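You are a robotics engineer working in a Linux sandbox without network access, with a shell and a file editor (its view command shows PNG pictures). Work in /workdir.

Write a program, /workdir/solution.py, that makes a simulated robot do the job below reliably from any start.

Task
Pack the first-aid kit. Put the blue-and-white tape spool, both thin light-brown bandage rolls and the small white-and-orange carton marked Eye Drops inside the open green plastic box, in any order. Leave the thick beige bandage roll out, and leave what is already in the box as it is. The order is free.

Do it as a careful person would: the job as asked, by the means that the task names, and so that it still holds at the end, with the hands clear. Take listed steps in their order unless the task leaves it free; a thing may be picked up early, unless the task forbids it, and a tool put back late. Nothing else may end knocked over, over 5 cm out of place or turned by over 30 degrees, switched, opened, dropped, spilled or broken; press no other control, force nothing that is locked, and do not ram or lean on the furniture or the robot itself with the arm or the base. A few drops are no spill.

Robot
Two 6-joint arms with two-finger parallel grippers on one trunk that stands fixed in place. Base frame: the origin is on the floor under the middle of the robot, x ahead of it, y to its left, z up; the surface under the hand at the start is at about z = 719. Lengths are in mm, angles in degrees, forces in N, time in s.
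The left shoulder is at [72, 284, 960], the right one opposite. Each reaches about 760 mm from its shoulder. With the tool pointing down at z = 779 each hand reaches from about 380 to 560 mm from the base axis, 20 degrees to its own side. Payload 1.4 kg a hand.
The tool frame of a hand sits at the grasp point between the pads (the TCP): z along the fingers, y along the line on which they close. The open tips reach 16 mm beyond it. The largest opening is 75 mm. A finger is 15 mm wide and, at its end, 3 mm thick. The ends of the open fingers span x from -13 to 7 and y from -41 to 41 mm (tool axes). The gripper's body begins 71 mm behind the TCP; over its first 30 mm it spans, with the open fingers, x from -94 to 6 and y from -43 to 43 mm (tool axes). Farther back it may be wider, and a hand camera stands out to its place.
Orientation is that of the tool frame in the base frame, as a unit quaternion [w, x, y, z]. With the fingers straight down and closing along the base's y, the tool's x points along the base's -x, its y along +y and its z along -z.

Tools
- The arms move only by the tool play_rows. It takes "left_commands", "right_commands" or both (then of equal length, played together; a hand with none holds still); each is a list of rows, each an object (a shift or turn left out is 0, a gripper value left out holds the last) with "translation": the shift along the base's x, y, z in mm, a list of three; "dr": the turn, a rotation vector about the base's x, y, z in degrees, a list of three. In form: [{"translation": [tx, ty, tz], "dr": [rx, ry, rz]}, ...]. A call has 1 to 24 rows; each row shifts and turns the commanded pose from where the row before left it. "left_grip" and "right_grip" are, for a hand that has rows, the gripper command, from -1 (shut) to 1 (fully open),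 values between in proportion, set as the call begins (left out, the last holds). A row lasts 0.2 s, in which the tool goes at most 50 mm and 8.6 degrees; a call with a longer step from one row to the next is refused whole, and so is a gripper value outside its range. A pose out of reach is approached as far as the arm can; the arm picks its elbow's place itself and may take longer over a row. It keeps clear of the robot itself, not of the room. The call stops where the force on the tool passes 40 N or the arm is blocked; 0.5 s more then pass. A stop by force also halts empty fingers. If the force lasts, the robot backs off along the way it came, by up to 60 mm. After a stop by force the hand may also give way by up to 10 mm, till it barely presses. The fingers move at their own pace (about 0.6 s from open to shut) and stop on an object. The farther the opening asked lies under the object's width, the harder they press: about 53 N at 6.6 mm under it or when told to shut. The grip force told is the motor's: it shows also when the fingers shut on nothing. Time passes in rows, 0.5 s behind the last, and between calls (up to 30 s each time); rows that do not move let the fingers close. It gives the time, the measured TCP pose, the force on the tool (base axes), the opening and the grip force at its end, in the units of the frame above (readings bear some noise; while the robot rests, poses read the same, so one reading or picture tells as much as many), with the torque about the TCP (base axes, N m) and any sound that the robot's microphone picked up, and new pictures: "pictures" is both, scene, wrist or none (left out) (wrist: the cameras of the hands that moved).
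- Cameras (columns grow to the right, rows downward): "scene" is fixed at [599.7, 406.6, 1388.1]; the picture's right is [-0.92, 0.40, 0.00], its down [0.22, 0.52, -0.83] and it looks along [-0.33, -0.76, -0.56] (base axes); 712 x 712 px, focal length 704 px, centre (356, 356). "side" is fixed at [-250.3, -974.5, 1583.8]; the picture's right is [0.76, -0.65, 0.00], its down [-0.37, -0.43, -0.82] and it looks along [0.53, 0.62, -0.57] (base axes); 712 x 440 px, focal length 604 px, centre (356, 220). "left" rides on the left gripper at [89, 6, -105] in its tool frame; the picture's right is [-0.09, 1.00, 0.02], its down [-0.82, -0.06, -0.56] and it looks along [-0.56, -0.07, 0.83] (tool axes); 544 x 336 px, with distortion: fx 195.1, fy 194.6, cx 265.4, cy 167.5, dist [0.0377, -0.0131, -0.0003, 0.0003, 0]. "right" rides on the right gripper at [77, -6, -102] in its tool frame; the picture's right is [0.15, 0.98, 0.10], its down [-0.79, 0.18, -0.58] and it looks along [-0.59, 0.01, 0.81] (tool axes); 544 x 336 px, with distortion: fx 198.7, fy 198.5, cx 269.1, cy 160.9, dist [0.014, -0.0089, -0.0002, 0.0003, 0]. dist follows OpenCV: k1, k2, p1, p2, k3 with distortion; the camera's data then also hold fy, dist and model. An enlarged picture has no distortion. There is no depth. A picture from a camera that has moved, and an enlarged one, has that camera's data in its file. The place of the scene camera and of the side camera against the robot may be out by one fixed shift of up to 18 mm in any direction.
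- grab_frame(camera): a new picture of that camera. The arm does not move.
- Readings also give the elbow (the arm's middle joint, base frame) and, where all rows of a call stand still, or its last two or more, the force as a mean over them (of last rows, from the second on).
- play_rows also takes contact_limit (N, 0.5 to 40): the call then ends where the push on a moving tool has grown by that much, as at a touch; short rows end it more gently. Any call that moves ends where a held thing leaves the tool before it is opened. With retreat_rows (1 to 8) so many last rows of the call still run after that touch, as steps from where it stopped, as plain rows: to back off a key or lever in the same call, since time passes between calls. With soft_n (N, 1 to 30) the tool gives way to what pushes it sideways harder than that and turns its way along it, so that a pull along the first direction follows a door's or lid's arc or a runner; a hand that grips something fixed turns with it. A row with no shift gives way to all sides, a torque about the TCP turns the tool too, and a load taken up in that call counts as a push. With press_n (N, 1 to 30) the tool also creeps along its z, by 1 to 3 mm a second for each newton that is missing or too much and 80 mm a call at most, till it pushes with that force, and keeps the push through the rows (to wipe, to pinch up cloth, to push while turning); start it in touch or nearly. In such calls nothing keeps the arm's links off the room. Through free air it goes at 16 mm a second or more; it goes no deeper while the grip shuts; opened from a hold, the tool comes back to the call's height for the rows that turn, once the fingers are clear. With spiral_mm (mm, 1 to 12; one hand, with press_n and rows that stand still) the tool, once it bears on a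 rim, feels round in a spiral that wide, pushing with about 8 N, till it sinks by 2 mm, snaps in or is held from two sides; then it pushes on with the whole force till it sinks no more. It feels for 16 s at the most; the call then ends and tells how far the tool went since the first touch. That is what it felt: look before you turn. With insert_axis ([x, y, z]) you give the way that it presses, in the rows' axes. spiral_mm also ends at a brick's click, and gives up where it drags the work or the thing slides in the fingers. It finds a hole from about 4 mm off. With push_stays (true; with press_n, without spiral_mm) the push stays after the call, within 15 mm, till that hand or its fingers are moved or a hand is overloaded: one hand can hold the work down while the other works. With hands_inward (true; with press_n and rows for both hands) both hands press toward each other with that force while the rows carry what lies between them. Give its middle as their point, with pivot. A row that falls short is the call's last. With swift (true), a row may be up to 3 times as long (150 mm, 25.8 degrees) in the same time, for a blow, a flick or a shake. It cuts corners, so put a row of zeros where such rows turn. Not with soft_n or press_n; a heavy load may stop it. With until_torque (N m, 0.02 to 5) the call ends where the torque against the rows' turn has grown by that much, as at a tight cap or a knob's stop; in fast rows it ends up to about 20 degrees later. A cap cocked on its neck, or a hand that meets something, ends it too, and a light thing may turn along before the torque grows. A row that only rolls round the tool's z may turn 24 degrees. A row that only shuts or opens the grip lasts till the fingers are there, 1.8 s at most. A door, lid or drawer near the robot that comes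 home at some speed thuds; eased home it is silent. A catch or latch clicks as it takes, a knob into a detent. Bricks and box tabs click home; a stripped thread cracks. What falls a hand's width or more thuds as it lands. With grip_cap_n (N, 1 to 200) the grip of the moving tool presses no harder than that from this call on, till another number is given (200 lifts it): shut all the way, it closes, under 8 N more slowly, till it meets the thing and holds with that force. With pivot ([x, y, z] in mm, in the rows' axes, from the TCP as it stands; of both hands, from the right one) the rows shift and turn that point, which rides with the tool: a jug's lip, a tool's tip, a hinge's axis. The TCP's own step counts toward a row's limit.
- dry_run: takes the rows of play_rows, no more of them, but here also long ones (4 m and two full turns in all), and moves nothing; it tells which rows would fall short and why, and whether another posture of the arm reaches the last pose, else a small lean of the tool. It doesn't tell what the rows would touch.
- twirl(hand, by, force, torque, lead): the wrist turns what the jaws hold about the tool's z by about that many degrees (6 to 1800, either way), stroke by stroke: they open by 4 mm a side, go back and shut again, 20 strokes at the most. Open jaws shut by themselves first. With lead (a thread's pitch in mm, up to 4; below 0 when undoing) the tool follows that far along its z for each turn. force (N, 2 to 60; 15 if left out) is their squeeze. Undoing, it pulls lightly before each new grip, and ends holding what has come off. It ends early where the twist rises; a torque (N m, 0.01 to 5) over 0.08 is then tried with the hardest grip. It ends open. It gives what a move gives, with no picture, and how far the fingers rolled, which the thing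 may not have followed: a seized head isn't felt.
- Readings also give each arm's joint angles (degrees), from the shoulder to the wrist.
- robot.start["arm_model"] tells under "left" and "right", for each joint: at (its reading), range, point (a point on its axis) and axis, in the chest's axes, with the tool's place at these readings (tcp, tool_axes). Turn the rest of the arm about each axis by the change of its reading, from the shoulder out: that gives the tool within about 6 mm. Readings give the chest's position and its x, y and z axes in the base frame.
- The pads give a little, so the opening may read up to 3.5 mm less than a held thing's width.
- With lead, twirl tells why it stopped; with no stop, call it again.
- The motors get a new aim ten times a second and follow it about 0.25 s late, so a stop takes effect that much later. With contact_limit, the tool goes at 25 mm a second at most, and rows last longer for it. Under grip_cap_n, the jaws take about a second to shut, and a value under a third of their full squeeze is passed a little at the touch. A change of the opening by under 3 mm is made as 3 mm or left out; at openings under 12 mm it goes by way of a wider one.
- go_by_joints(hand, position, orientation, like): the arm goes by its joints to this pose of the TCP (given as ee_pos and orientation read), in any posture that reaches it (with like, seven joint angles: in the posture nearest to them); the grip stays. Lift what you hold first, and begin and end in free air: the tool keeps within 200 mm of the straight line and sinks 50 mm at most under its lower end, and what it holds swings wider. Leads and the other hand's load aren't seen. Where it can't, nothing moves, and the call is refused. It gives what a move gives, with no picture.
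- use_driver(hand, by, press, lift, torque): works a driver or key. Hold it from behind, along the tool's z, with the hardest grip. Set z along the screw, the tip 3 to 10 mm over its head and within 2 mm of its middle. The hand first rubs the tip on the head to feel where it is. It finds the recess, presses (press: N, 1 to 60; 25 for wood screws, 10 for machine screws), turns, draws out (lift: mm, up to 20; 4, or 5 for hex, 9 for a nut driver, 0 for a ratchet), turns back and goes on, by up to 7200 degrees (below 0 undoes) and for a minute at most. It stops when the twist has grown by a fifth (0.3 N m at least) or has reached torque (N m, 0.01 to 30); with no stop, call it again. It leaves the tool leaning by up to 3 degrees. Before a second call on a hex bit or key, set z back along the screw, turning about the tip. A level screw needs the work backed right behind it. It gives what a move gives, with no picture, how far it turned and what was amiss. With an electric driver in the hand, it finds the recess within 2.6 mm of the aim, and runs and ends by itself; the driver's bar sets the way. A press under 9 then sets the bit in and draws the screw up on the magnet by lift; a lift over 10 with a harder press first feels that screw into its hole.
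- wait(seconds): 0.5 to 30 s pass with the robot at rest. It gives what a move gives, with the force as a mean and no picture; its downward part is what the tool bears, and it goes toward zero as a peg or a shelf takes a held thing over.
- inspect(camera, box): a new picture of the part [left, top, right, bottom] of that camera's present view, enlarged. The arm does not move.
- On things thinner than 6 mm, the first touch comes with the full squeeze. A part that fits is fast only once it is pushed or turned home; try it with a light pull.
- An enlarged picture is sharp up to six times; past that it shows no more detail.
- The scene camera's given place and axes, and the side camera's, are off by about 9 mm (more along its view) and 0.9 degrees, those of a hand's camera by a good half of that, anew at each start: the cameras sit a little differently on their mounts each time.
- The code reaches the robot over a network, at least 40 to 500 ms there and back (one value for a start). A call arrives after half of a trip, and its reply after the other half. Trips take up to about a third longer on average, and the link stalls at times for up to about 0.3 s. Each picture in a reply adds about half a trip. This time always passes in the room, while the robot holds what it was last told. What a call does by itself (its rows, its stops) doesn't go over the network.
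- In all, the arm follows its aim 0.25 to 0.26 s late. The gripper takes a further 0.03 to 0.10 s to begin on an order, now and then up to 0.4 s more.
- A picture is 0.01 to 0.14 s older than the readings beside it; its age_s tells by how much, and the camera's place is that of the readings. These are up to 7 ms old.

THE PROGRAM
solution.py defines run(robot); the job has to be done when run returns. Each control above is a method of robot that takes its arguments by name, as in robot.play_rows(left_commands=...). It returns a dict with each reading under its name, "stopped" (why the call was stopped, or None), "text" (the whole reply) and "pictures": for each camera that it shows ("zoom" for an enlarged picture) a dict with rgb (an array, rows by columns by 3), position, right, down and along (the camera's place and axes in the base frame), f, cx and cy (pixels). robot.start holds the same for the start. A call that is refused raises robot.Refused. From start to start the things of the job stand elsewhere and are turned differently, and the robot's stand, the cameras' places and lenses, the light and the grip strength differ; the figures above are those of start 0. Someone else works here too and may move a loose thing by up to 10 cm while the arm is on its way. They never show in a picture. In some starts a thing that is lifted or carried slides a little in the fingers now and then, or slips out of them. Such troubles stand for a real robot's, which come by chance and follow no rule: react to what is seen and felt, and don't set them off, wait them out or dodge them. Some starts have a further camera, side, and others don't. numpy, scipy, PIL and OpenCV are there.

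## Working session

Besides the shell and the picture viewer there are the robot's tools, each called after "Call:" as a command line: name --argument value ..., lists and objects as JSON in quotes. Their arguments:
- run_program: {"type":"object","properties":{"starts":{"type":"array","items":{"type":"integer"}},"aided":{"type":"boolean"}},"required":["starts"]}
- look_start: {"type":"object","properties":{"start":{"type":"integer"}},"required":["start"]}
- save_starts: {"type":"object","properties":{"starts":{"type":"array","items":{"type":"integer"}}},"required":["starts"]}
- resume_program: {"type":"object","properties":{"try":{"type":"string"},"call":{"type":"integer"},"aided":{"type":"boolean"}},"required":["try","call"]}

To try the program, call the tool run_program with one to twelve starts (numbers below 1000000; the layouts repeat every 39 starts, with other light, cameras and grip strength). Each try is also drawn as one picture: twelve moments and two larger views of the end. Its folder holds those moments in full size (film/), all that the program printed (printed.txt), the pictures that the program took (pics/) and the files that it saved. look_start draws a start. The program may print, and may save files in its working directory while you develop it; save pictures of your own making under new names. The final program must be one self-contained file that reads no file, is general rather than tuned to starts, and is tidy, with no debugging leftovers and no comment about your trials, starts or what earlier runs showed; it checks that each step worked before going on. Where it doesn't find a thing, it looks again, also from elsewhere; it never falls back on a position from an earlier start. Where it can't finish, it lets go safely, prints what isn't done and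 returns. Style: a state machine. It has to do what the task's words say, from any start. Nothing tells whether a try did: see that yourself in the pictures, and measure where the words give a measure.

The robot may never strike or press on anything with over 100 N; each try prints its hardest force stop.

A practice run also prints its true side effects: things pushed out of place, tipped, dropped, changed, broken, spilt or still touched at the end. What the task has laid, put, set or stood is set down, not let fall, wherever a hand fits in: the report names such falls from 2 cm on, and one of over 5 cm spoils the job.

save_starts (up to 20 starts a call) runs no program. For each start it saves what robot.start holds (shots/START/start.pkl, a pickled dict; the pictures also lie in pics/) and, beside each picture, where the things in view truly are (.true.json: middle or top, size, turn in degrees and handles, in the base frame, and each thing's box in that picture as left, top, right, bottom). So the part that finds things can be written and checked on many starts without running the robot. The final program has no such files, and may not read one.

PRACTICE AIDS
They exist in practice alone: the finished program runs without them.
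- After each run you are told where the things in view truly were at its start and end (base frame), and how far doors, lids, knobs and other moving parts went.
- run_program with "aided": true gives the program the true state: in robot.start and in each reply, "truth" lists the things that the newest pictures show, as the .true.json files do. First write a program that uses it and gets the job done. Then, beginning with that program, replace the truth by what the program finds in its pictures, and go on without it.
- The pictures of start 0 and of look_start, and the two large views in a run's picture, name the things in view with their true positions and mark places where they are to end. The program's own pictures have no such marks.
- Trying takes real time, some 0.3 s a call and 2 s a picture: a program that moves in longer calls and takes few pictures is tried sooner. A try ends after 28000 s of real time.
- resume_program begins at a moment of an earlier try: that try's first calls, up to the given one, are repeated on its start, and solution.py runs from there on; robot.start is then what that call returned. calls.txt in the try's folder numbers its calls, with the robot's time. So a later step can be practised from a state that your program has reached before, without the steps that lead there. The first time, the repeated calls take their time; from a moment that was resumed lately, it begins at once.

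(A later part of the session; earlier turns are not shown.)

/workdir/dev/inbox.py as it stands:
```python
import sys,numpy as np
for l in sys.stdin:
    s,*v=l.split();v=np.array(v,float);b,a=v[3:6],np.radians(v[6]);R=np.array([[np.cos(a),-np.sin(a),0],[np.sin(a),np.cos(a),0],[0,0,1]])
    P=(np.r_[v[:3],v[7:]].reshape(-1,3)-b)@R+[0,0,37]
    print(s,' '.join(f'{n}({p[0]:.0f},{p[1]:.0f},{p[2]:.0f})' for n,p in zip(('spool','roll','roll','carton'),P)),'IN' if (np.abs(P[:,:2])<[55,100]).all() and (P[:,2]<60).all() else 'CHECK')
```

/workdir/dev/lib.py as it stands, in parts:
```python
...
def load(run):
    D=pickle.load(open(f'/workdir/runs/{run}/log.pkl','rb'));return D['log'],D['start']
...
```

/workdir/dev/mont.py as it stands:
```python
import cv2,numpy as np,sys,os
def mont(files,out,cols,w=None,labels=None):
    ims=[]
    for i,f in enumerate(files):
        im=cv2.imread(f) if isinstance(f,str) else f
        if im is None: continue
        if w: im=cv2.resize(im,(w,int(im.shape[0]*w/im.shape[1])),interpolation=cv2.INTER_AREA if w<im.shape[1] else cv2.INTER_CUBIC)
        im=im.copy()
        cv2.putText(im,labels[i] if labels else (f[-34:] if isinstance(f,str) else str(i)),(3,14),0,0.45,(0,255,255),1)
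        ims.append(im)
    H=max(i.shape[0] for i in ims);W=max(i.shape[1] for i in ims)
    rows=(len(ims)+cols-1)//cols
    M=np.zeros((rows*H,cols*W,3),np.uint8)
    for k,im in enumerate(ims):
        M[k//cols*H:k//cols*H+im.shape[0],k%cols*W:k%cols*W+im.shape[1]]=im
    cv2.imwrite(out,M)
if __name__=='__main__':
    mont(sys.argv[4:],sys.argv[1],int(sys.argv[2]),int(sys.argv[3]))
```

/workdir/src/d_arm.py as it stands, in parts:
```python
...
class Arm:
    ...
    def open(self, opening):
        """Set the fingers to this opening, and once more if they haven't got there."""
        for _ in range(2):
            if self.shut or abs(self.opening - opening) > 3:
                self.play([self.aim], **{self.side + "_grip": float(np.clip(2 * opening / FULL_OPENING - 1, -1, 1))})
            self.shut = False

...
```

View /workdir/runs/024_start27/film.png

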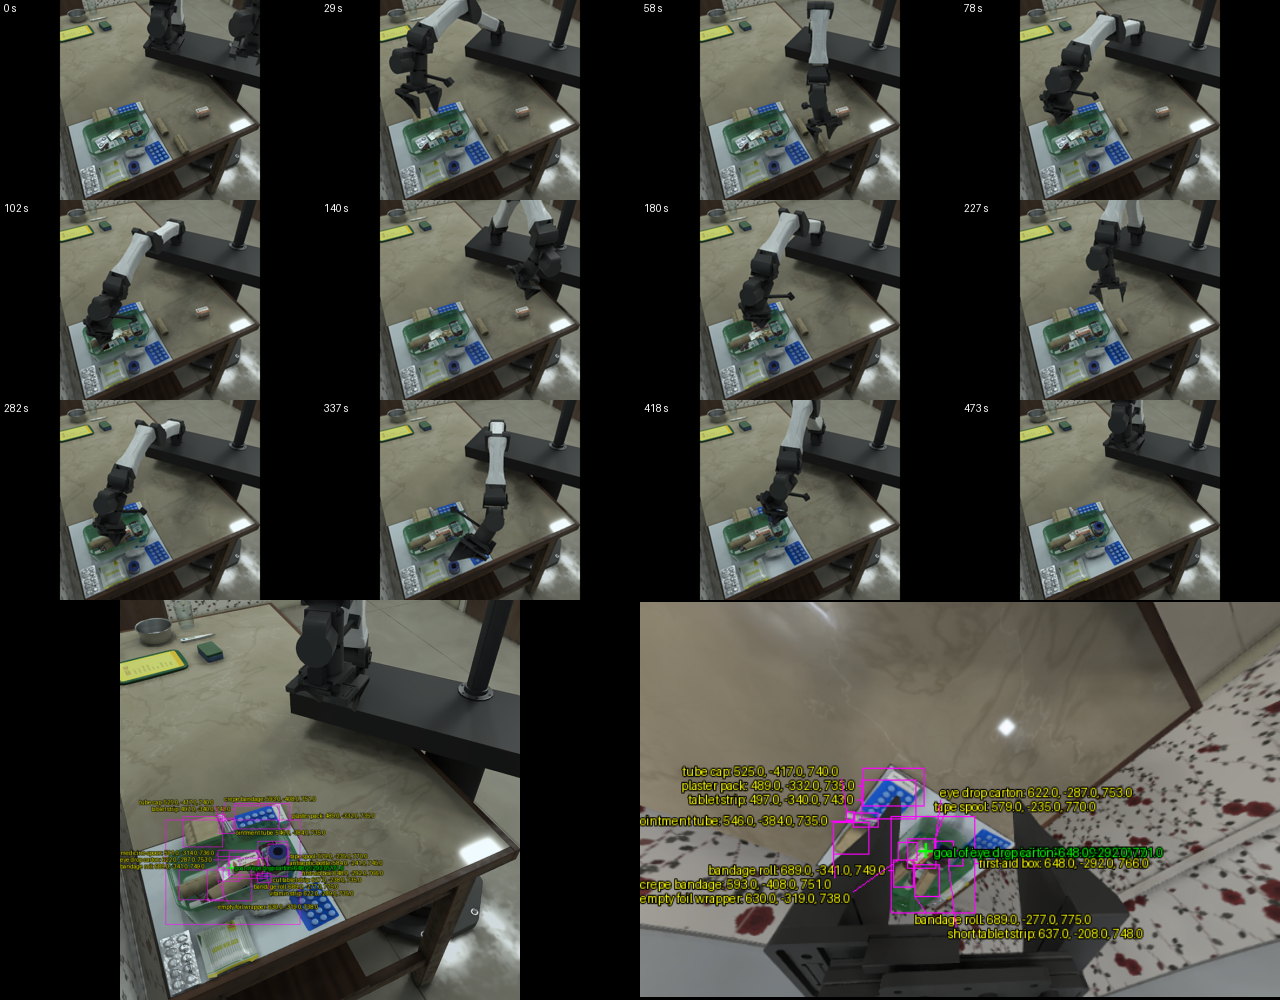

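Call:
run_program --starts '[29,30,31,32,33,34,35,36,37,38]' --aided false

```text
start 29: the program ran to its end; ended at 421 s after 212 calls; force stops 0; side effects: none; picture: runs/025_start29/film.png
truly, at the start (base frame, mm): tape spool middle [355.0, 7.0, 731.0], turned -77.0 degrees; first-aid box middle [467.0, -70.0, 755.0], turned -48.0 degrees; bandage roll middle [224.0, -113.0, 730.0]; bandage roll middle [314.0, -173.0, 730.0]; eye drop carton middle [264.0, -329.0, 733.0], turned -75.0 degrees; tablet strip middle [305.0, -57.0, 720.0], turned 45.0 degrees; short tablet strip middle [383.0, -67.0, 737.0], turned 131.0 degrees; cotton wool wad middle [384.0, -32.0, 726.0]; bottle cap middle [377.0, -91.0, 733.0], turned 42.0 degrees; cotton bud pouch middle [430.0, 66.0, 725.0]; cut tablet strip middle [411.0, -80.0, 723.0], turned -48.0 degrees; antiseptic bottle middle [406.0, -124.0, 733.0], turned 42.0 degrees; antiseptic bottle middle [468.0, -24.0, 736.0], turned -48.0 degrees; tablet strip middle [478.0, -227.0, 731.0], turned -66.0 degrees; plaster pack middle [468.0, -230.0, 723.0], turned -66.0 degrees; vitamin strip middle [459.0, -95.0, 724.0], turned -48.0 degrees
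truly, at the end (base frame, mm): tape spool middle [404.0, -127.0, 759.0], turned -119.0 degrees; first-aid box middle [465.0, -69.0, 755.0], turned -49.0 degrees; bandage roll middle [450.0, -40.0, 764.0]; bandage roll middle [525.0, -43.0, 737.0]; eye drop carton middle [450.0, -100.0, 742.0], turned 51.0 degrees; antiseptic bottle middle [402.0, -123.0, 733.0], turned 43.0 degrees; bottle cap middle [372.0, -92.0, 733.0], turned 43.0 degrees; tablet strip middle [478.0, -227.0, 731.0], turned -66.0 degrees; plaster pack middle [468.0, -230.0, 723.0], turned -66.0 degrees; short tablet strip middle [381.0, -65.0, 737.0], turned 130.0 degrees; tablet strip middle [305.0, -57.0, 720.0], turned 45.0 degrees; cut tablet strip middle [409.0, -79.0, 723.0], turned -49.0 degrees; medicine spoon middle [477.0, -128.0, 724.0], turned -47.0 degrees; vitamin strip middle [458.0, -94.0, 724.0], turned -48.0 degrees; cotton wool wad middle [383.0, -31.0, 726.0]; cotton bud pouch middle [430.0, 66.0, 725.0]

start 30: the program ran to its end; ended at 391 s after 204 calls; force stops 0; side effects: none; picture: runs/025_start30/film.png
truly, at the start (base frame, mm): tape spool middle [708.0, -232.0, 736.0], turned -139.0 degrees; first-aid box middle [631.0, -371.0, 760.0], turned -134.0 degrees; bandage roll middle [569.0, -132.0, 736.0]; bandage roll middle [517.0, -226.0, 735.0]; eye drop carton middle [418.0, -192.0, 738.0], turned -80.0 degrees; plaster pack middle [472.0, -397.0, 729.0], turned -133.0 degrees; tablet strip middle [479.0, -405.0, 737.0], turned -133.0 degrees; antiseptic bottle middle [573.0, -314.0, 739.0], turned -44.0 degrees; tube cap middle [497.0, -481.0, 734.0], turned -38.0 degrees; ointment tube middle [521.0, -450.0, 729.0], turned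 -38.0 degrees; bottle cap middle [602.0, -283.0, 739.0], turned -44.0 degrees; left bench drawer middle [224.0, -276.0, 594.0], slid to 0.0 (shut 0.0, open 330.0); medicine spoon middle [573.0, -387.0, 730.0], turned -133.0 degrees; short tablet strip middle [627.0, -287.0, 742.0], turned 45.0 degrees; cut tablet strip middle [616.0, -315.0, 729.0], turned -134.0 degrees; vitamin strip middle [605.0, -365.0, 729.0], turned -133.0 degrees
truly, at the end (base frame, mm): tape spool middle [587.0, -321.0, 764.0], turned -178.0 degrees; first-aid box middle [639.0, -373.0, 760.0], turned -133.0 degrees; bandage roll middle [663.0, -361.0, 769.0]; bandage roll middle [679.0, -431.0, 742.0]; eye drop carton middle [611.0, -364.0, 747.0], turned 135.0 degrees; plaster pack middle [472.0, -397.0, 729.0], turned -133.0 degrees; tablet strip middle [479.0, -405.0, 737.0], turned -133.0 degrees; antiseptic bottle middle [579.0, -317.0, 739.0], turned -41.0 degrees; ointment tube middle [521.0, -450.0, 729.0], turned -38.0 degrees; tube cap middle [497.0, -481.0, 734.0], turned -38.0 degrees; left bench drawer middle [224.0, -276.0, 594.0], slid to 0.0 (shut 0.0, open 330.0); medicine spoon middle [581.0, -391.0, 730.0], turned -131.0 degrees; short tablet strip middle [634.0, -288.0, 742.0], turned 49.0 degrees; cut tablet strip middle [622.0, -318.0, 729.0], turned -133.0 degrees; vitamin strip middle [615.0, -370.0, 729.0], turned -132.0 degrees; crepe bandage middle [565.0, -479.0, 745.0]
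truly, parts that move: left bench drawer slides from 0 (shut) to 330 (open) mm: 0 at the start, 0 to 0 on the way, 0 at the end

start 31: the program ran to its end; ended at 434 s after 213 calls; force stops 0; side effects: none; picture: runs/025_start31/film.png
truly, at the start (base frame, mm): tape spool middle [631.0, -384.0, 739.0], turned 176.0 degrees; first-aid box middle [547.0, -511.0, 763.0], turned -140.0 degrees; bandage roll middle [511.0, -267.0, 739.0]; bandage roll middle [449.0, -354.0, 738.0]; eye drop carton middle [426.0, -193.0, 741.0], turned -79.0 degrees; tablet strip middle [381.0, -518.0, 740.0], turned -180.0 degrees; plaster pack middle [381.0, -507.0, 732.0], turned 180.0 degrees; antiseptic bottle middle [495.0, -447.0, 742.0], turned -50.0 degrees; bottle cap middle [528.0, -420.0, 742.0], turned -50.0 degrees; short tablet strip middle [552.0, -427.0, 745.0], turned 39.0 degrees; medicine spoon middle [487.0, -521.0, 733.0], turned -139.0 degrees; ointment tube middle [429.0, -577.0, 732.0], turned -45.0 degrees; cut tablet strip middle [538.0, -454.0, 732.0], turned -140.0 degrees; vitamin strip middle [522.0, -502.0, 732.0], turned -140.0 degrees; tube cap middle [402.0, -605.0, 737.0], turned -45.0 degrees; tablet strip middle [564.0, -349.0, 729.0], turned -47.0 degrees
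truly, at the end (base frame, mm): tape spool middle [483.0, -447.0, 767.0], turned 176.0 degrees; first-aid box middle [547.0, -511.0, 763.0], turned -140.0 degrees; bandage roll middle [569.0, -571.0, 746.0]; bandage roll middle [578.0, -507.0, 771.0]; eye drop carton middle [520.0, -512.0, 750.0], turned 129.0 degrees; tablet strip middle [381.0, -518.0, 740.0], turned -180.0 degrees; plaster pack middle [381.0, -507.0, 732.0], turned 180.0 degrees; antiseptic bottle middle [495.0, -448.0, 742.0], turned -50.0 degrees; bottle cap middle [528.0, -420.0, 742.0], turned -50.0 degrees; short tablet strip middle [552.0, -427.0, 745.0], turned 39.0 degrees; medicine spoon middle [488.0, -521.0, 733.0], turned -139.0 degrees; cut tablet strip middle [538.0, -454.0, 732.0], turned -140.0 degrees; ointment tube middle [429.0, -577.0, 732.0], turned -45.0 degrees; tube cap middle [402.0, -605.0, 737.0], turned -45.0 degrees; vitamin strip middle [526.0, -503.0, 732.0], turned -140.0 degrees; tablet strip middle [564.0, -349.0, 729.0], turned -47.0 degrees
truly, parts that move: left bench drawer slides from 0 (shut) to 330 (open) mm: 0 at the start, 0 to 0 on the way, 0 at the end

start 32: the program ran to its end; ended at 397 s after 195 calls; force stops 0; side effects: none; picture: runs/025_start32/film.png
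truly, at the start (base frame, mm): tape spool middle [632.0, -358.0, 728.0], turned -98.0 degrees; first-aid box middle [544.0, -478.0, 752.0], turned -141.0 degrees; bandage roll middle [509.0, -234.0, 727.0]; bandage roll middle [446.0, -321.0, 726.0]; eye drop carton middle [280.0, -261.0, 730.0], turned 97.0 degrees; plaster pack middle [382.0, -476.0, 720.0], turned -160.0 degrees; tablet strip middle [385.0, -487.0, 728.0], turned -160.0 degrees; antiseptic bottle middle [492.0, -414.0, 730.0], turned -50.0 degrees; bottle cap middle [525.0, -387.0, 730.0], turned -50.0 degrees; ointment tube middle [425.0, -544.0, 720.0], turned -45.0 degrees; tube cap middle [398.0, -572.0, 725.0], turned -45.0 degrees; medicine spoon middle [484.0, -488.0, 721.0], turned -139.0 degrees; short tablet strip middle [549.0, -394.0, 733.0], turned 39.0 degrees; cut tablet strip middle [535.0, -421.0, 720.0], turned -140.0 degrees; vitamin strip middle [519.0, -469.0, 721.0], turned -140.0 degrees; tablet strip middle [562.0, -317.0, 717.0], turned -47.0 degrees
truly, at the end (base frame, mm): tape spool middle [480.0, -415.0, 755.0], turned -96.0 degrees; first-aid box middle [544.0, -478.0, 752.0], turned -141.0 degrees; bandage roll middle [577.0, -467.0, 761.0]; bandage roll middle [590.0, -535.0, 744.0]; eye drop carton middle [516.0, -465.0, 739.0], turned 130.0 degrees; plaster pack middle [382.0, -476.0, 720.0], turned -160.0 degrees; tablet strip middle [385.0, -487.0, 728.0], turned -160.0 degrees; antiseptic bottle middle [494.0, -415.0, 730.0], turned -50.0 degrees; bottle cap middle [527.0, -387.0, 730.0], turned -50.0 degrees; ointment tube middle [425.0, -544.0, 720.0], turned -45.0 degrees; tube cap middle [398.0, -572.0, 725.0], turned -45.0 degrees; medicine spoon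 middle [484.0, -488.0, 721.0], turned -139.0 degrees; short tablet strip middle [549.0, -395.0, 734.0], turned 40.0 degrees; cut tablet strip middle [536.0, -421.0, 720.0], turned -140.0 degrees; vitamin strip middle [521.0, -470.0, 721.0], turned -140.0 degrees; tablet strip middle [562.0, -317.0, 717.0], turned -47.0 degrees

start 33: the program ran to its end; ended at 383 s after 200 calls; force stops 0; side effects: none; picture: runs/025_start33/film.png
truly, at the start (base frame, mm): tape spool middle [668.0, -304.0, 724.0], turned 32.0 degrees; first-aid box middle [582.0, -417.0, 748.0], turned -140.0 degrees; bandage roll middle [547.0, -173.0, 723.0]; bandage roll middle [484.0, -260.0, 722.0]; eye drop carton middle [391.0, -255.0, 726.0], turned -4.0 degrees; tablet strip middle [433.0, -427.0, 724.0], turned -140.0 degrees; plaster pack middle [426.0, -418.0, 716.0], turned -140.0 degrees; antiseptic bottle middle [530.0, -353.0, 726.0], turned -50.0 degrees; tube cap middle [436.0, -511.0, 722.0], turned -45.0 degrees; ointment tube middle [464.0, -483.0, 716.0], turned -45.0 degrees; medicine spoon middle [522.0, -427.0, 717.0], turned -139.0 degrees; bottle cap middle [563.0, -326.0, 726.0], turned -50.0 degrees; crepe bandage middle [504.0, -517.0, 732.0]; vitamin strip middle [557.0, -408.0, 717.0], turned -140.0 degrees; short tablet strip middle [587.0, -333.0, 730.0], turned 39.0 degrees; cut tablet strip middle [573.0, -360.0, 716.0], turned -140.0 degrees
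truly, at the end (base frame, mm): tape spool middle [525.0, -356.0, 752.0], turned 32.0 degrees; first-aid box middle [582.0, -417.0, 748.0], turned -140.0 degrees; bandage roll middle [595.0, -471.0, 731.0]; bandage roll middle [609.0, -409.0, 756.0]; eye drop carton middle [543.0, -402.0, 735.0], turned 23.0 degrees; tablet strip middle [433.0, -427.0, 724.0], turned -140.0 degrees; plaster pack middle [426.0, -418.0, 716.0], turned -140.0 degrees; antiseptic bottle middle [531.0, -353.0, 726.0], turned -52.0 degrees; tube cap middle [436.0, -511.0, 722.0], turned -45.0 degrees; ointment tube middle [464.0, -483.0, 716.0], turned -45.0 degrees; medicine spoon middle [522.0, -427.0, 717.0], turned -139.0 degrees; bottle cap middle [564.0, -327.0, 726.0], turned -52.0 degrees; crepe bandage middle [504.0, -517.0, 732.0]; vitamin strip middle [557.0, -408.0, 717.0], turned -140.0 degrees; short tablet strip middle [587.0, -333.0, 730.0], turned 38.0 degrees; cut tablet strip middle [573.0, -360.0, 716.0], turned -140.0 degrees

start 34: the program ran to its end; ended at 483 s after 240 calls; force stops 0; side effects: none; picture: runs/025_start34/film.png
truly, at the start (base frame, mm): tape spool middle [714.0, -274.0, 740.0], turned 141.0 degrees; first-aid box middle [645.0, -381.0, 764.0], turned -128.0 degrees; bandage roll middle [560.0, -150.0, 740.0]; bandage roll middle [517.0, -248.0, 739.0]; eye drop carton middle [320.0, -104.0, 742.0], turned -68.0 degrees; tablet strip middle [487.0, -415.0, 741.0], turned -161.0 degrees; plaster pack middle [484.0, -405.0, 733.0], turned -161.0 degrees; antiseptic bottle middle [581.0, -330.0, 743.0], turned -38.0 degrees; tube cap middle [522.0, -503.0, 738.0], turned -33.0 degrees; ointment tube middle [543.0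, -470.0, 733.0], turned -33.0 degrees; left bench drawer middle [231.0, -326.0, 598.0], slid to 0.0 (shut 0.0, open 330.0); medicine spoon middle [589.0, -403.0, 734.0], turned -127.0 degrees; crepe bandage middle [590.0, -495.0, 749.0]; vitamin strip middle [619.0, -378.0, 733.0], turned -128.0 degrees; short tablet strip middle [633.0, -298.0, 746.0], turned 51.0 degrees; cut tablet strip middle [625.0, -327.0, 733.0], turned -128.0 degrees
truly, at the end (base frame, mm): tape spool middle [586.0, -332.0, 768.0], turned 149.0 degrees; first-aid box middle [646.0, -378.0, 764.0], turned -129.0 degrees; bandage roll middle [662.0, -427.0, 747.0]; bandage roll middle [683.0, -366.0, 772.0]; eye drop carton middle [615.0, -372.0, 751.0], turned 142.0 degrees; tablet strip middle [487.0, -415.0, 741.0], turned -161.0 degrees; plaster pack middle [484.0, -405.0, 733.0], turned -161.0 degrees; antiseptic bottle middle [582.0, -328.0, 743.0], turned -39.0 degrees; tube cap middle [522.0, -503.0, 738.0], turned -33.0 degrees; ointment tube middle [543.0, -470.0, 733.0], turned -33.0 degrees; medicine spoon middle [589.0, -401.0, 734.0], turned -127.0 degrees; crepe bandage middle [590.0, -495.0, 749.0]; vitamin strip middle [619.0, -376.0, 733.0], turned -128.0 degrees; cut tablet strip middle [625.0, -325.0, 733.0], turned -129.0 degrees; short tablet strip middle [634.0, -294.0, 746.0], turned 52.0 degrees
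truly, parts that move: left bench drawer slides from 0 (shut) to 330 (open) mm: 0 at the start, 0 to 0 on the way, 0 at the end

start 35: the program ran to its end; ended at 446 s after 209 calls; force stops 0; side effects: none; picture: runs/025_start35/film.png
truly, at the start (base frame, mm): tape spool middle [616.0, -377.0, 730.0], turned 101.0 degrees; first-aid box middle [511.0, -475.0, 754.0], turned -142.0 degrees; bandage roll middle [481.0, -230.0, 730.0]; bandage roll middle [417.0, -317.0, 729.0]; eye drop carton middle [332.0, -149.0, 732.0], turned -127.0 degrees; tablet strip middle [354.0, -484.0, 731.0], turned -147.0 degrees; plaster pack middle [349.0, -475.0, 723.0], turned -147.0 degrees; antiseptic bottle middle [461.0, -411.0, 733.0], turned -51.0 degrees; tube cap middle [364.0, -566.0, 728.0], turned -46.0 degrees; ointment tube middle [392.0, -539.0, 723.0], turned -46.0 degrees; medicine spoon middle [452.0, -484.0, 724.0], turned -140.0 degrees; bottle cap middle [495.0, -384.0, 733.0], turned -51.0 degrees; crepe bandage middle [432.0, -574.0, 739.0]; vitamin strip middle [487.0, -466.0, 723.0], turned -141.0 degrees; empty foil wrapper middle [489.0, -497.0, 727.0], its own corners [[474.0, -468.0, 726.0], [456.0, -493.0, 727.0], [504.0, -526.0, 726.0], [521.0, -501.0, 726.0]], 100% lying open; short tablet strip middle [518.0, -391.0, 736.0], turned 38.0 degrees
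truly, at the end (base frame, mm): tape spool middle [455.0, -413.0, 758.0], turned 107.0 degrees; first-aid box middle [512.0, -476.0, 754.0], turned -142.0 degrees; bandage roll middle [530.0, -458.0, 763.0]; bandage roll middle [529.0, -545.0, 736.0]; eye drop carton middle [489.0, -475.0, 741.0], turned 128.0 degrees; tablet strip middle [354.0, -484.0, 731.0], turned -147.0 degrees; plaster pack middle [349.0, -475.0, 723.0], turned -147.0 degrees; antiseptic bottle middle [462.0, -411.0, 733.0], turned -51.0 degrees; tube cap middle [364.0, -566.0, 728.0], turned -46.0 degrees; ointment tube middle [392.0, -539.0, 723.0], turned -46.0 degrees; medicine spoon middle [453.0, -484.0, 724.0], turned -140.0 degrees; bottle cap middle [496.0, -384.0, 733.0], turned -51.0 degrees; crepe bandage middle [432.0, -574.0, 739.0]; vitamin strip middle [488.0, -467.0, 723.0], turned -141.0 degrees; empty foil wrapper middle [487.0, -496.0, 726.0], its own corners [[473.0, -466.0, 726.0], [454.0, -491.0, 727.0], [500.0, -526.0, 725.0], [519.0, -501.0, 724.0]], 100% lying open; short tablet strip middle [519.0, -392.0, 736.0], turned 38.0 degrees
truly, parts that move: left bench drawer slides from 0 (shut) to 330 (open) mm: 0 at the start, 0 to 0 on the way, 0 at the end

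start 36: the program ran to its end; ended at 457 s after 215 calls; force stops 0; side effects: none; picture: runs/025_start36/film.png
truly, at the start (base frame, mm): tape spool middle [663.0, -319.0, 730.0], turned -137.0 degrees; first-aid box middle [583.0, -432.0, 754.0], turned -132.0 degrees; bandage roll middle [512.0, -195.0, 730.0]; bandage roll middle [463.0, -291.0, 729.0]; eye drop carton middle [380.0, -69.0, 732.0], turned -103.0 degrees; tablet strip middle [435.0, -461.0, 731.0], turned -133.0 degrees; plaster pack middle [428.0, -453.0, 723.0], turned -133.0 degrees; antiseptic bottle middle [523.0, -376.0, 733.0], turned -42.0 degrees; ointment tube middle [477.0, -515.0, 723.0], turned -36.0 degrees; tube cap middle [454.0, -546.0, 728.0], turned -36.0 degrees; bottle cap middle [551.0, -344.0, 733.0], turned -42.0 degrees; medicine spoon middle [526.0, -450.0, 724.0], turned -130.0 degrees; short tablet strip middle [576.0, -347.0, 736.0], turned 48.0 degrees; cut tablet strip middle [566.0, -376.0, 723.0], turned -132.0 degrees; vitamin strip middle [558.0, -427.0, 723.0], turned -131.0 degrees; crepe bandage middle [522.0, -542.0, 739.0]
truly, at the end (base frame, mm): tape spool middle [519.0, -369.0, 758.0], turned -143.0 degrees; first-aid box middle [585.0, -430.0, 754.0], turned -132.0 degrees; bandage roll middle [617.0, -485.0, 738.0]; bandage roll middle [624.0, -422.0, 763.0]; eye drop carton middle [566.0, -437.0, 742.0], turned 141.0 degrees; tablet strip middle [435.0, -461.0, 731.0], turned -133.0 degrees; plaster pack middle [428.0, -453.0, 723.0], turned -133.0 degrees; antiseptic bottle middle [524.0, -375.0, 733.0], turned -42.0 degrees; ointment tube middle [477.0, -515.0, 723.0], turned -36.0 degrees; tube cap middle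 [454.0, -546.0, 728.0], turned -36.0 degrees; bottle cap middle [552.0, -343.0, 733.0], turned -42.0 degrees; medicine spoon middle [527.0, -449.0, 724.0], turned -130.0 degrees; short tablet strip middle [578.0, -346.0, 736.0], turned 48.0 degrees; cut tablet strip middle [567.0, -375.0, 723.0], turned -132.0 degrees; vitamin strip middle [561.0, -426.0, 723.0], turned -131.0 degrees; crepe bandage middle [522.0, -542.0, 739.0]

start 37: the program ran to its end; ended at 413 s after 219 calls; force stops 0; side effects: none; picture: runs/025_start37/film.png
truly, at the start (base frame, mm): tape spool middle [723.0, -250.0, 724.0], turned 177.0 degrees; first-aid box middle [638.0, -370.0, 748.0], turned -133.0 degrees; bandage roll middle [572.0, -132.0, 724.0]; bandage roll middle [521.0, -227.0, 723.0]; eye drop carton middle [366.0, -197.0, 726.0], turned 57.0 degrees; tablet strip middle [492.0, -405.0, 725.0], turned -126.0 degrees; plaster pack middle [484.0, -398.0, 717.0], turned -126.0 degrees; tube cap middle [506.0, -481.0, 722.0], turned -37.0 degrees; ointment tube middle [530.0, -450.0, 717.0], turned -37.0 degrees; crepe bandage middle [574.0, -479.0, 733.0]; antiseptic bottle middle [579.0, -313.0, 727.0], turned -43.0 degrees; medicine spoon middle [581.0, -387.0, 718.0], turned -132.0 degrees; vitamin strip middle [613.0, -364.0, 717.0], turned -132.0 degrees; empty foil wrapper middle [619.0, -394.0, 720.0], its own corners [[600.0, -368.0, 720.0], [587.0, -395.0, 721.0], [639.0, -421.0, 719.0], [652.0, -393.0, 719.0]], 100% lying open; bottle cap middle [608.0, -282.0, 726.0], turned -43.0 degrees; cut tablet strip middle [623.0, -314.0, 717.0], turned -133.0 degrees
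truly, at the end (base frame, mm): tape spool middle [568.0, -309.0, 751.0], turned 178.0 degrees; first-aid box middle [638.0, -367.0, 748.0], turned -134.0 degrees; bandage roll middle [676.0, -429.0, 732.0]; bandage roll middle [678.0, -362.0, 757.0]; eye drop carton middle [609.0, -359.0, 735.0], turned -44.0 degrees; tablet strip middle [492.0, -405.0, 725.0], turned -126.0 degrees; plaster pack middle [484.0, -398.0, 717.0], turned -126.0 degrees; tube cap middle [506.0, -481.0, 722.0], turned -37.0 degrees; ointment tube middle [530.0, -450.0, 717.0], turned -37.0 degrees; crepe bandage middle [574.0, -479.0, 733.0]; antiseptic bottle middle [580.0, -310.0, 727.0], turned -43.0 degrees; medicine spoon middle [580.0, -384.0, 718.0], turned -132.0 degrees; vitamin strip middle [614.0, -362.0, 717.0], turned -133.0 degrees; empty foil wrapper middle [621.0, -393.0, 720.0], its own corners [[602.0, -366.0, 720.0], [588.0, -394.0, 721.0], [640.0, -420.0, 719.0], [653.0, -392.0, 719.0]], 100% lying open; bottle cap middle [610.0, -279.0, 726.0], turned -43.0 degrees; cut tablet strip middle [622.0, -312.0, 717.0], turned -133.0 degrees

start 38: the program ran to its end; ended at 502 s after 232 calls; force stops 0; side effects: none; picture: runs/025_start38/film.png
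truly, at the start (base frame, mm): tape spool middle [733.0, -240.0, 723.0], turned 139.0 degrees; first-aid box middle [661.0, -359.0, 747.0], turned -133.0 degrees; bandage roll middle [595.0, -121.0, 723.0]; bandage roll middle [544.0, -216.0, 722.0]; eye drop carton middle [435.0, -88.0, 725.0], turned -14.0 degrees; plaster pack middle [505.0, -385.0, 716.0], turned -130.0 degrees; tablet strip middle [512.0, -393.0, 724.0], turned -130.0 degrees; antiseptic bottle middle [602.0, -303.0, 726.0], turned -43.0 degrees; left bench drawer middle [252.0, -271.0, 581.0], slid to 0.0 (shut 0.0, open 330.0); tube cap middle [529.0, -471.0, 721.0], turned -37.0 degrees; ointment tube middle [553.0, -440.0, 716.0], turned -37.0 degrees; bottle cap middle [631.0, -271.0, 726.0], turned -43.0 degrees; medicine spoon middle [603.0, -376.0, 717.0], turned -132.0 degrees; short tablet strip middle [656.0, -275.0, 729.0], turned 46.0 degrees; cut tablet strip middle [645.0, -303.0, 716.0], turned -133.0 degrees; vitamin strip middle [636.0, -353.0, 716.0], turned -132.0 degrees
truly, at the end (base frame, mm): tape spool middle [677.0, -335.0, 757.0], turned -147.0 degrees; first-aid box middle [664.0, -360.0, 747.0], turned -132.0 degrees; bandage roll middle [590.0, -309.0, 750.0]; bandage roll middle [705.0, -416.0, 729.0]; eye drop carton middle [638.0, -358.0, 734.0], turned -42.0 degrees; plaster pack middle [505.0, -385.0, 716.0], turned -130.0 degrees; tablet strip middle [512.0, -393.0, 724.0], turned -130.0 degrees; antiseptic bottle middle [603.0, -304.0, 726.0], turned -42.0 degrees; tube cap middle [529.0, -471.0, 721.0], turned -37.0 degrees; ointment tube middle [553.0, -440.0, 716.0], turned -37.0 degrees; bottle cap middle [632.0, -272.0, 726.0], turned -42.0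 degrees; medicine spoon middle [606.0, -378.0, 717.0], turned -131.0 degrees; short tablet strip middle [658.0, -275.0, 729.0], turned 49.0 degrees; cut tablet strip middle [647.0, -305.0, 716.0], turned -132.0 degrees; vitamin strip middle [640.0, -355.0, 716.0], turned -131.0 degrees; crepe bandage middle [597.0, -468.0, 732.0]
truly, parts that move: left bench drawer slides from 0 (shut) to 330 (open) mm: 0 at the start, 0 to 0 on the way, 0 at the end
```

```bash
cd /workdir/dev; python inbox.py <<'E'
29 404 -127 759 465 -69 755 -49 450 -40 764 525 -43 737 450 -100 742
30 587 -321 764 639 -373 760 -133 663 -361 769 679 -431 742 611 -364 747
31 483 -447 767 547 -511 763 -140 569 -571 746 578 -507 771 520 -512 750
32 480 -415 755 544 -478 752 -141 577 -467 761 590 -535 744 516 -465 739
33 525 -356 752 582 -417 748 -140 595 -471 731 609 -409 756 543 -402 735
34 586 -332 768 646 -378 764 -129 662 -427 747 683 -366 772 615 -372 751
35 455 -413 758 512 -476 754 -142 530 -458 763 529 -545 736 489 -475 741
36 519 -369 758 585 -430 754 -132 617 -485 738 624 -422 763 566 -437 742
37 568 -309 751 638 -367 748 -134 676 -429 732 678 -362 757 609 -359 735
38 677 -335 757 664 -360 747 -132 590 -309 750 705 -416 729 638 -358 734
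E
cat ../runs/025_*/printed.txt; ls ../runs/025_start38/pics | tail -8; python - <<'E'
import glob,cv2,numpy as np
from mont import mont
ims=[];lab=[]
for r in sorted(glob.glob('../runs/02[45]_*')):
    f=sorted(glob.glob(r+'/pics/*_right.*g')+glob.glob(r+'/pics/*_left.*g'))[-1];im=cv2.imread(f)[:200,110:430]
    ims.append(np.clip(im*(105/np.median(im)),0,255).astype(np.uint8));lab.append(r[-2:])
mont(ims,'/workdir/view/a.png',5,None,lab)
E
cmp ../solution.py ../runs/025_start38/solution.py && echo same
```

```text
29 spool(4,-84,41) roll(-32,8,46) roll(20,62,19) carton(14,-32,24) IN
30 spool(-3,-73,41) roll(-25,9,46) roll(15,69,19) carton(13,-27,24) IN
31 spool(8,-90,41) roll(22,60,20) roll(-26,17,45) carton(21,-17,24) IN
32 spool(10,-89,40) roll(-33,12,46) roll(0,73,29) carton(14,-28,24) IN
33 spool(4,-83,41) roll(25,50,20) roll(-26,11,45) carton(20,-37,24) IN
34 spool(2,-76,41) roll(28,43,20) roll(-33,21,45) carton(15,-28,24) IN
35 spool(6,-85,41) roll(-25,-3,46) roll(29,65,19) carton(18,-15,24) IN
36 spool(-1,-90,41) roll(19,61,21) roll(-32,24,46) carton(18,-9,25) IN
37 spool(7,-91,40) roll(18,70,21) roll(-31,25,46) carton(14,-26,24) IN
38 spool(-27,-7,47) roll(12,-89,40) roll(14,68,19) carton(16,-21,24) IN
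266_right.json
266_right.png
268_right.json
268_right.png
271_scene.json
271_scene.png
272_side.json
272_side.png
same
```

View /workdir/view/a.png

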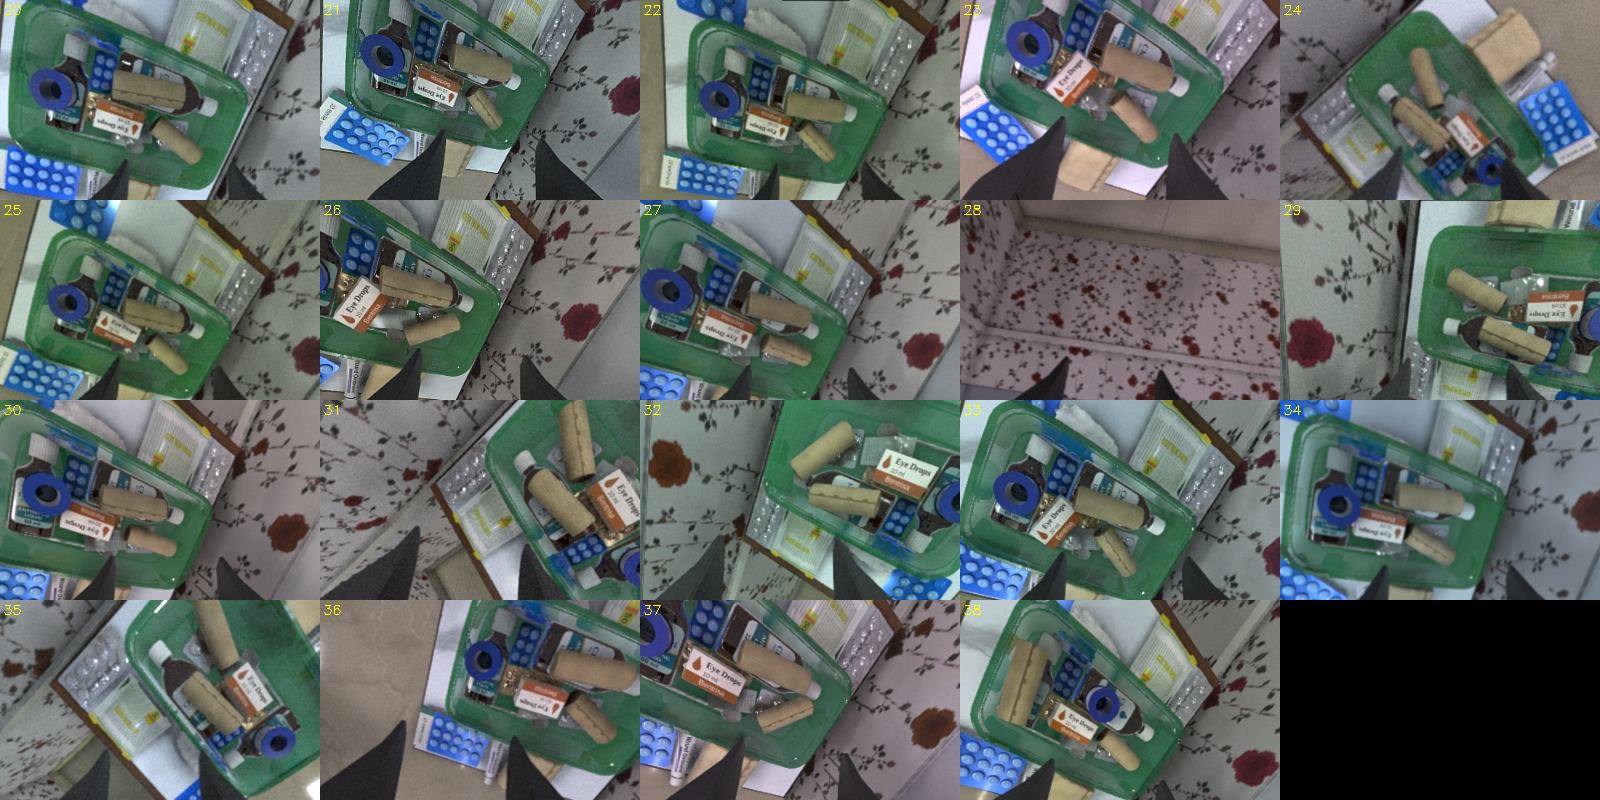

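```bash
cd /workdir/dev; tail -16 ../runs/024_start28/calls.txt | tr '\n' ';'; ls ../runs/024_start28/pics/*.png | tail -9; python - <<'E'
import glob,cv2,json,numpy as np
from mont import mont
F=sorted(glob.glob('../runs/024_start28/pics/*.png'))[-5:]+sorted(glob.glob('../runs/024_start28/film/*.png'))[-1:]
for f in F[:-1]:
    j=json.load(open(f[:-3]+'json'));print(f[-14:],np.round(j['position']),np.round(j['along'],2))
mont([cv2.imread(f) for f in F],'/workdir/view/a.png',3,500,[f.split('/')[-1] for f in F])
E
```

```text
194 378.7 s play_rows;195 384.1 s play_rows;196 384.9 s play_rows;197 386.0 s play_rows;198 386.1 s grab_frame;199 390.6 s play_rows;200 390.7 s grab_frame;201 394.5 s play_rows;202 394.6 s grab_frame;203 403.0 s play_rows;204 406.2 s play_rows;205 406.3 s grab_frame;206 411.2 s play_rows;207 411.3 s grab_frame;208 411.5 s grab_frame;209 417.1 s play_rows;../runs/024_start28/pics/193_right.png
../runs/024_start28/pics/197_right.png
../runs/024_start28/pics/211_right.png
../runs/024_start28/pics/235_right.png
../runs/024_start28/pics/237_right.png
../runs/024_start28/pics/239_right.png
../runs/024_start28/pics/243_right.png
../runs/024_start28/pics/245_scene.png
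../runs/024_start28/pics/246_side.png
/237_right.png [ 510. -331. 1005.] [ 0.23 -0.42 -0.88]
/239_right.png [ 568. -301. 1019.] [ 0.05 -0.51 -0.86]
/243_right.png [446. -61. 898.] [ 0.67  0.71 -0.23]
/245_scene.png [ 237.  487. 1356.] [ 0.2  -0.82 -0.54]
s/246_side.png [ 910.  188. 1474.] [-0.59 -0.42 -0.69]
```

View /workdir/view/a.png

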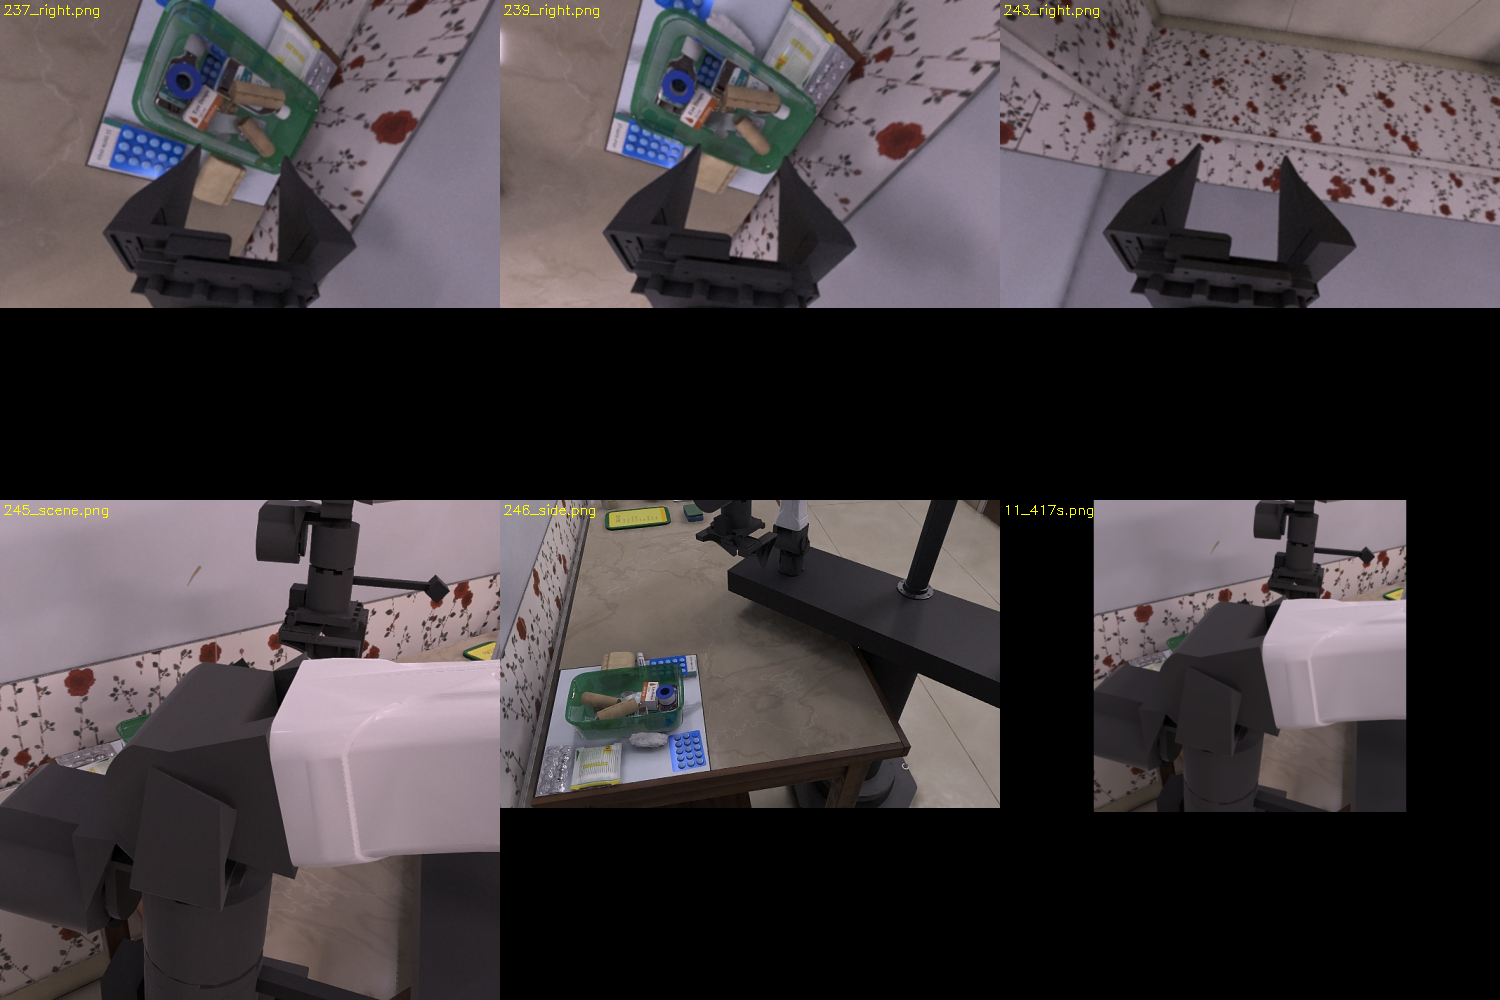

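```bash
cd /workdir/dev; cat > seq.py <<'E'
# one letter per hand picture from the camera's height, with the number of moves before it
import glob,json,sys,re
for r in sorted(glob.glob(f'../runs/{sys.argv[1]}')):
    C=[l.split()[-1] for l in open(r+'/calls.txt')];F=[f for f in sorted(glob.glob(r+'/pics/*.json')) if '/000_' not in f];o=[];n=0;k=0
    for c in C:
        if c!='grab_frame': n+=1;continue
        f=F[k];k+=1;o.append(str(n) if 'right' in f or 'left' in f else 'V');n=0
    print(r[-3:],' '.join(o))
E
python seq.py '02[45]_*'
```

```text
t20 2 2 1 1 2 3 11 23 1 1 2 2 10 22 1 1 2 4 11 22 1 1 2 2 10 23 1 1 V V
t21 3 1 1 1 2 3 11 25 1 1 3 4 12 24 1 1 2 3 10 23 1 1 2 3 10 24 1 1 V V
t22 3 3 1 1 2 3 12 24 1 1 2 2 2 1 2 10 21 1 1 2 4 13 22 1 1 2 4 10 20 1 1 V V
t23 2 2 1 1 2 4 12 24 1 1 2 4 9 24 1 1 2 4 10 22 1 1 2 4 11 23 1 1 V V
t24 3 1 1 1 2 3 12 23 1 1 1 3 11 24 1 1 2 4 12 22 1 1 2 4 11 21 1 1 V V
t25 3 3 1 1 2 4 11 23 1 1 2 3 11 23 1 1 2 1 3 12 22 1 1 2 3 11 21 1 1 V V
t26 3 3 1 1 2 3 10 29 1 1 2 2 12 22 1 1 2 4 10 25 1 1 2 3 14 23 1 1 V V
t27 3 1 1 1 2 1 4 13 24 1 1 1 1 2 11 22 1 1 2 4 11 22 1 1 3 1 3 18 4 13 22 1 1 V V
t28 3 3 1 1 2 2 11 25 1 1 2 3 12 24 1 1 2 4 11 22 1 1 2 3 12 21 1 1 2 V V
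t29 2 2 1 1 2 2 10 24 1 1 3 2 11 20 1 1 3 2 2 6 15 22 1 1 4 2 12 21 1 1 V V
t30 3 1 1 1 2 4 12 24 1 1 3 2 12 23 1 1 2 4 9 22 1 1 2 5 11 20 1 1 V V
t31 2 1 1 1 2 1 1 4 13 26 1 1 1 3 12 23 1 1 V V 1 4 11 21 1 1 2 4 9 23 1 1 V V
t32 2 1 1 1 1 3 10 23 1 1 2 2 10 24 1 1 1 3 10 23 1 1 2 4 11 21 1 1 V V
t33 2 2 1 1 2 4 11 25 1 1 2 3 9 23 1 1 2 3 10 21 1 1 2 4 10 22 1 1 V V
t34 3 1 1 1 2 1 4 12 28 1 1 3 4 12 23 1 1 2 4 11 21 1 1 2 1 3 18 3 12 23 1 1 V V
t35 2 1 1 1 1 3 12 25 1 1 1 1 3 11 23 1 1 1 3 16 25 1 1 2 3 10 21 1 1 1 V V
t36 2 3 1 1 2 4 12 24 1 1 2 4 12 25 1 1 2 4 11 22 1 1 2 1 6 12 21 1 1 V V
t37 3 1 1 1 2 4 9 27 1 1 2 3 2 1 V V 1 3 11 21 1 1 2 4 10 22 1 1 2 3 12 23 1 1 V V
t38 3 1 1 1 2 4 12 25 1 1 2 1 3 10 24 1 1 2 1 4 10 19 1 1 3 3 19 3 12 22 1 1 V V
```

```bash
cd /workdir && wc -l solution.py && python -c "import ast;ast.parse(open('solution.py').read());print('parses')" && ls -la solution.py && ls runs | tail -5 && find runs/*024* runs/*025* -name 'solution*.py' | head -3 | xargs -r md5sum; md5sum solution.py; grep -nE "open\(|pickle|imwrite|\.save\(|truth|debug|DEBUG|start [0-9]" solution.py; grep -n "print(" solution.py; grep -nE "^import|^from" solution.py
```

```text
1479 solution.py
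parses
-rw-r--r-- 1 agent agent 73427 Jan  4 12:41 solution.py
025_start34
025_start35
025_start36
025_start37
025_start38
555dde3f416a40facc2d599b69c7ab33  runs/024_start20/solution.py
555dde3f416a40facc2d599b69c7ab33  runs/024_start21/solution.py
555dde3f416a40facc2d599b69c7ab33  runs/024_start22/solution.py
555dde3f416a40facc2d599b69c7ab33  solution.py
716:    def open(self, opening):
1143:        self.arm.open(self.thing.stance.size[1] + 10)
1277:            arm.open(FULL_OPENING)
1332:        self.arm.open(FULL_OPENING)
1375:        arm.open(0)
1384:        arm.open(approach_opening(thing.stance))
1392:            arm.open(max(approach_opening(thing.stance), arm.opening + 12))
1119:                print(f"The step {state.name} could not be done: {error}")
1473:            print("The green box was not found.")
1475:            print(f"Not packed: {self.missing[kind]} x {kind.name}")
7:from collections import Counter
8:from dataclasses import dataclass, replace
9:from enum import Enum, auto
10:from functools import cached_property
12:import cv2
13:import numpy as np
14:from scipy import ndimage
15:from scipy.spatial.transform import Rotation
```

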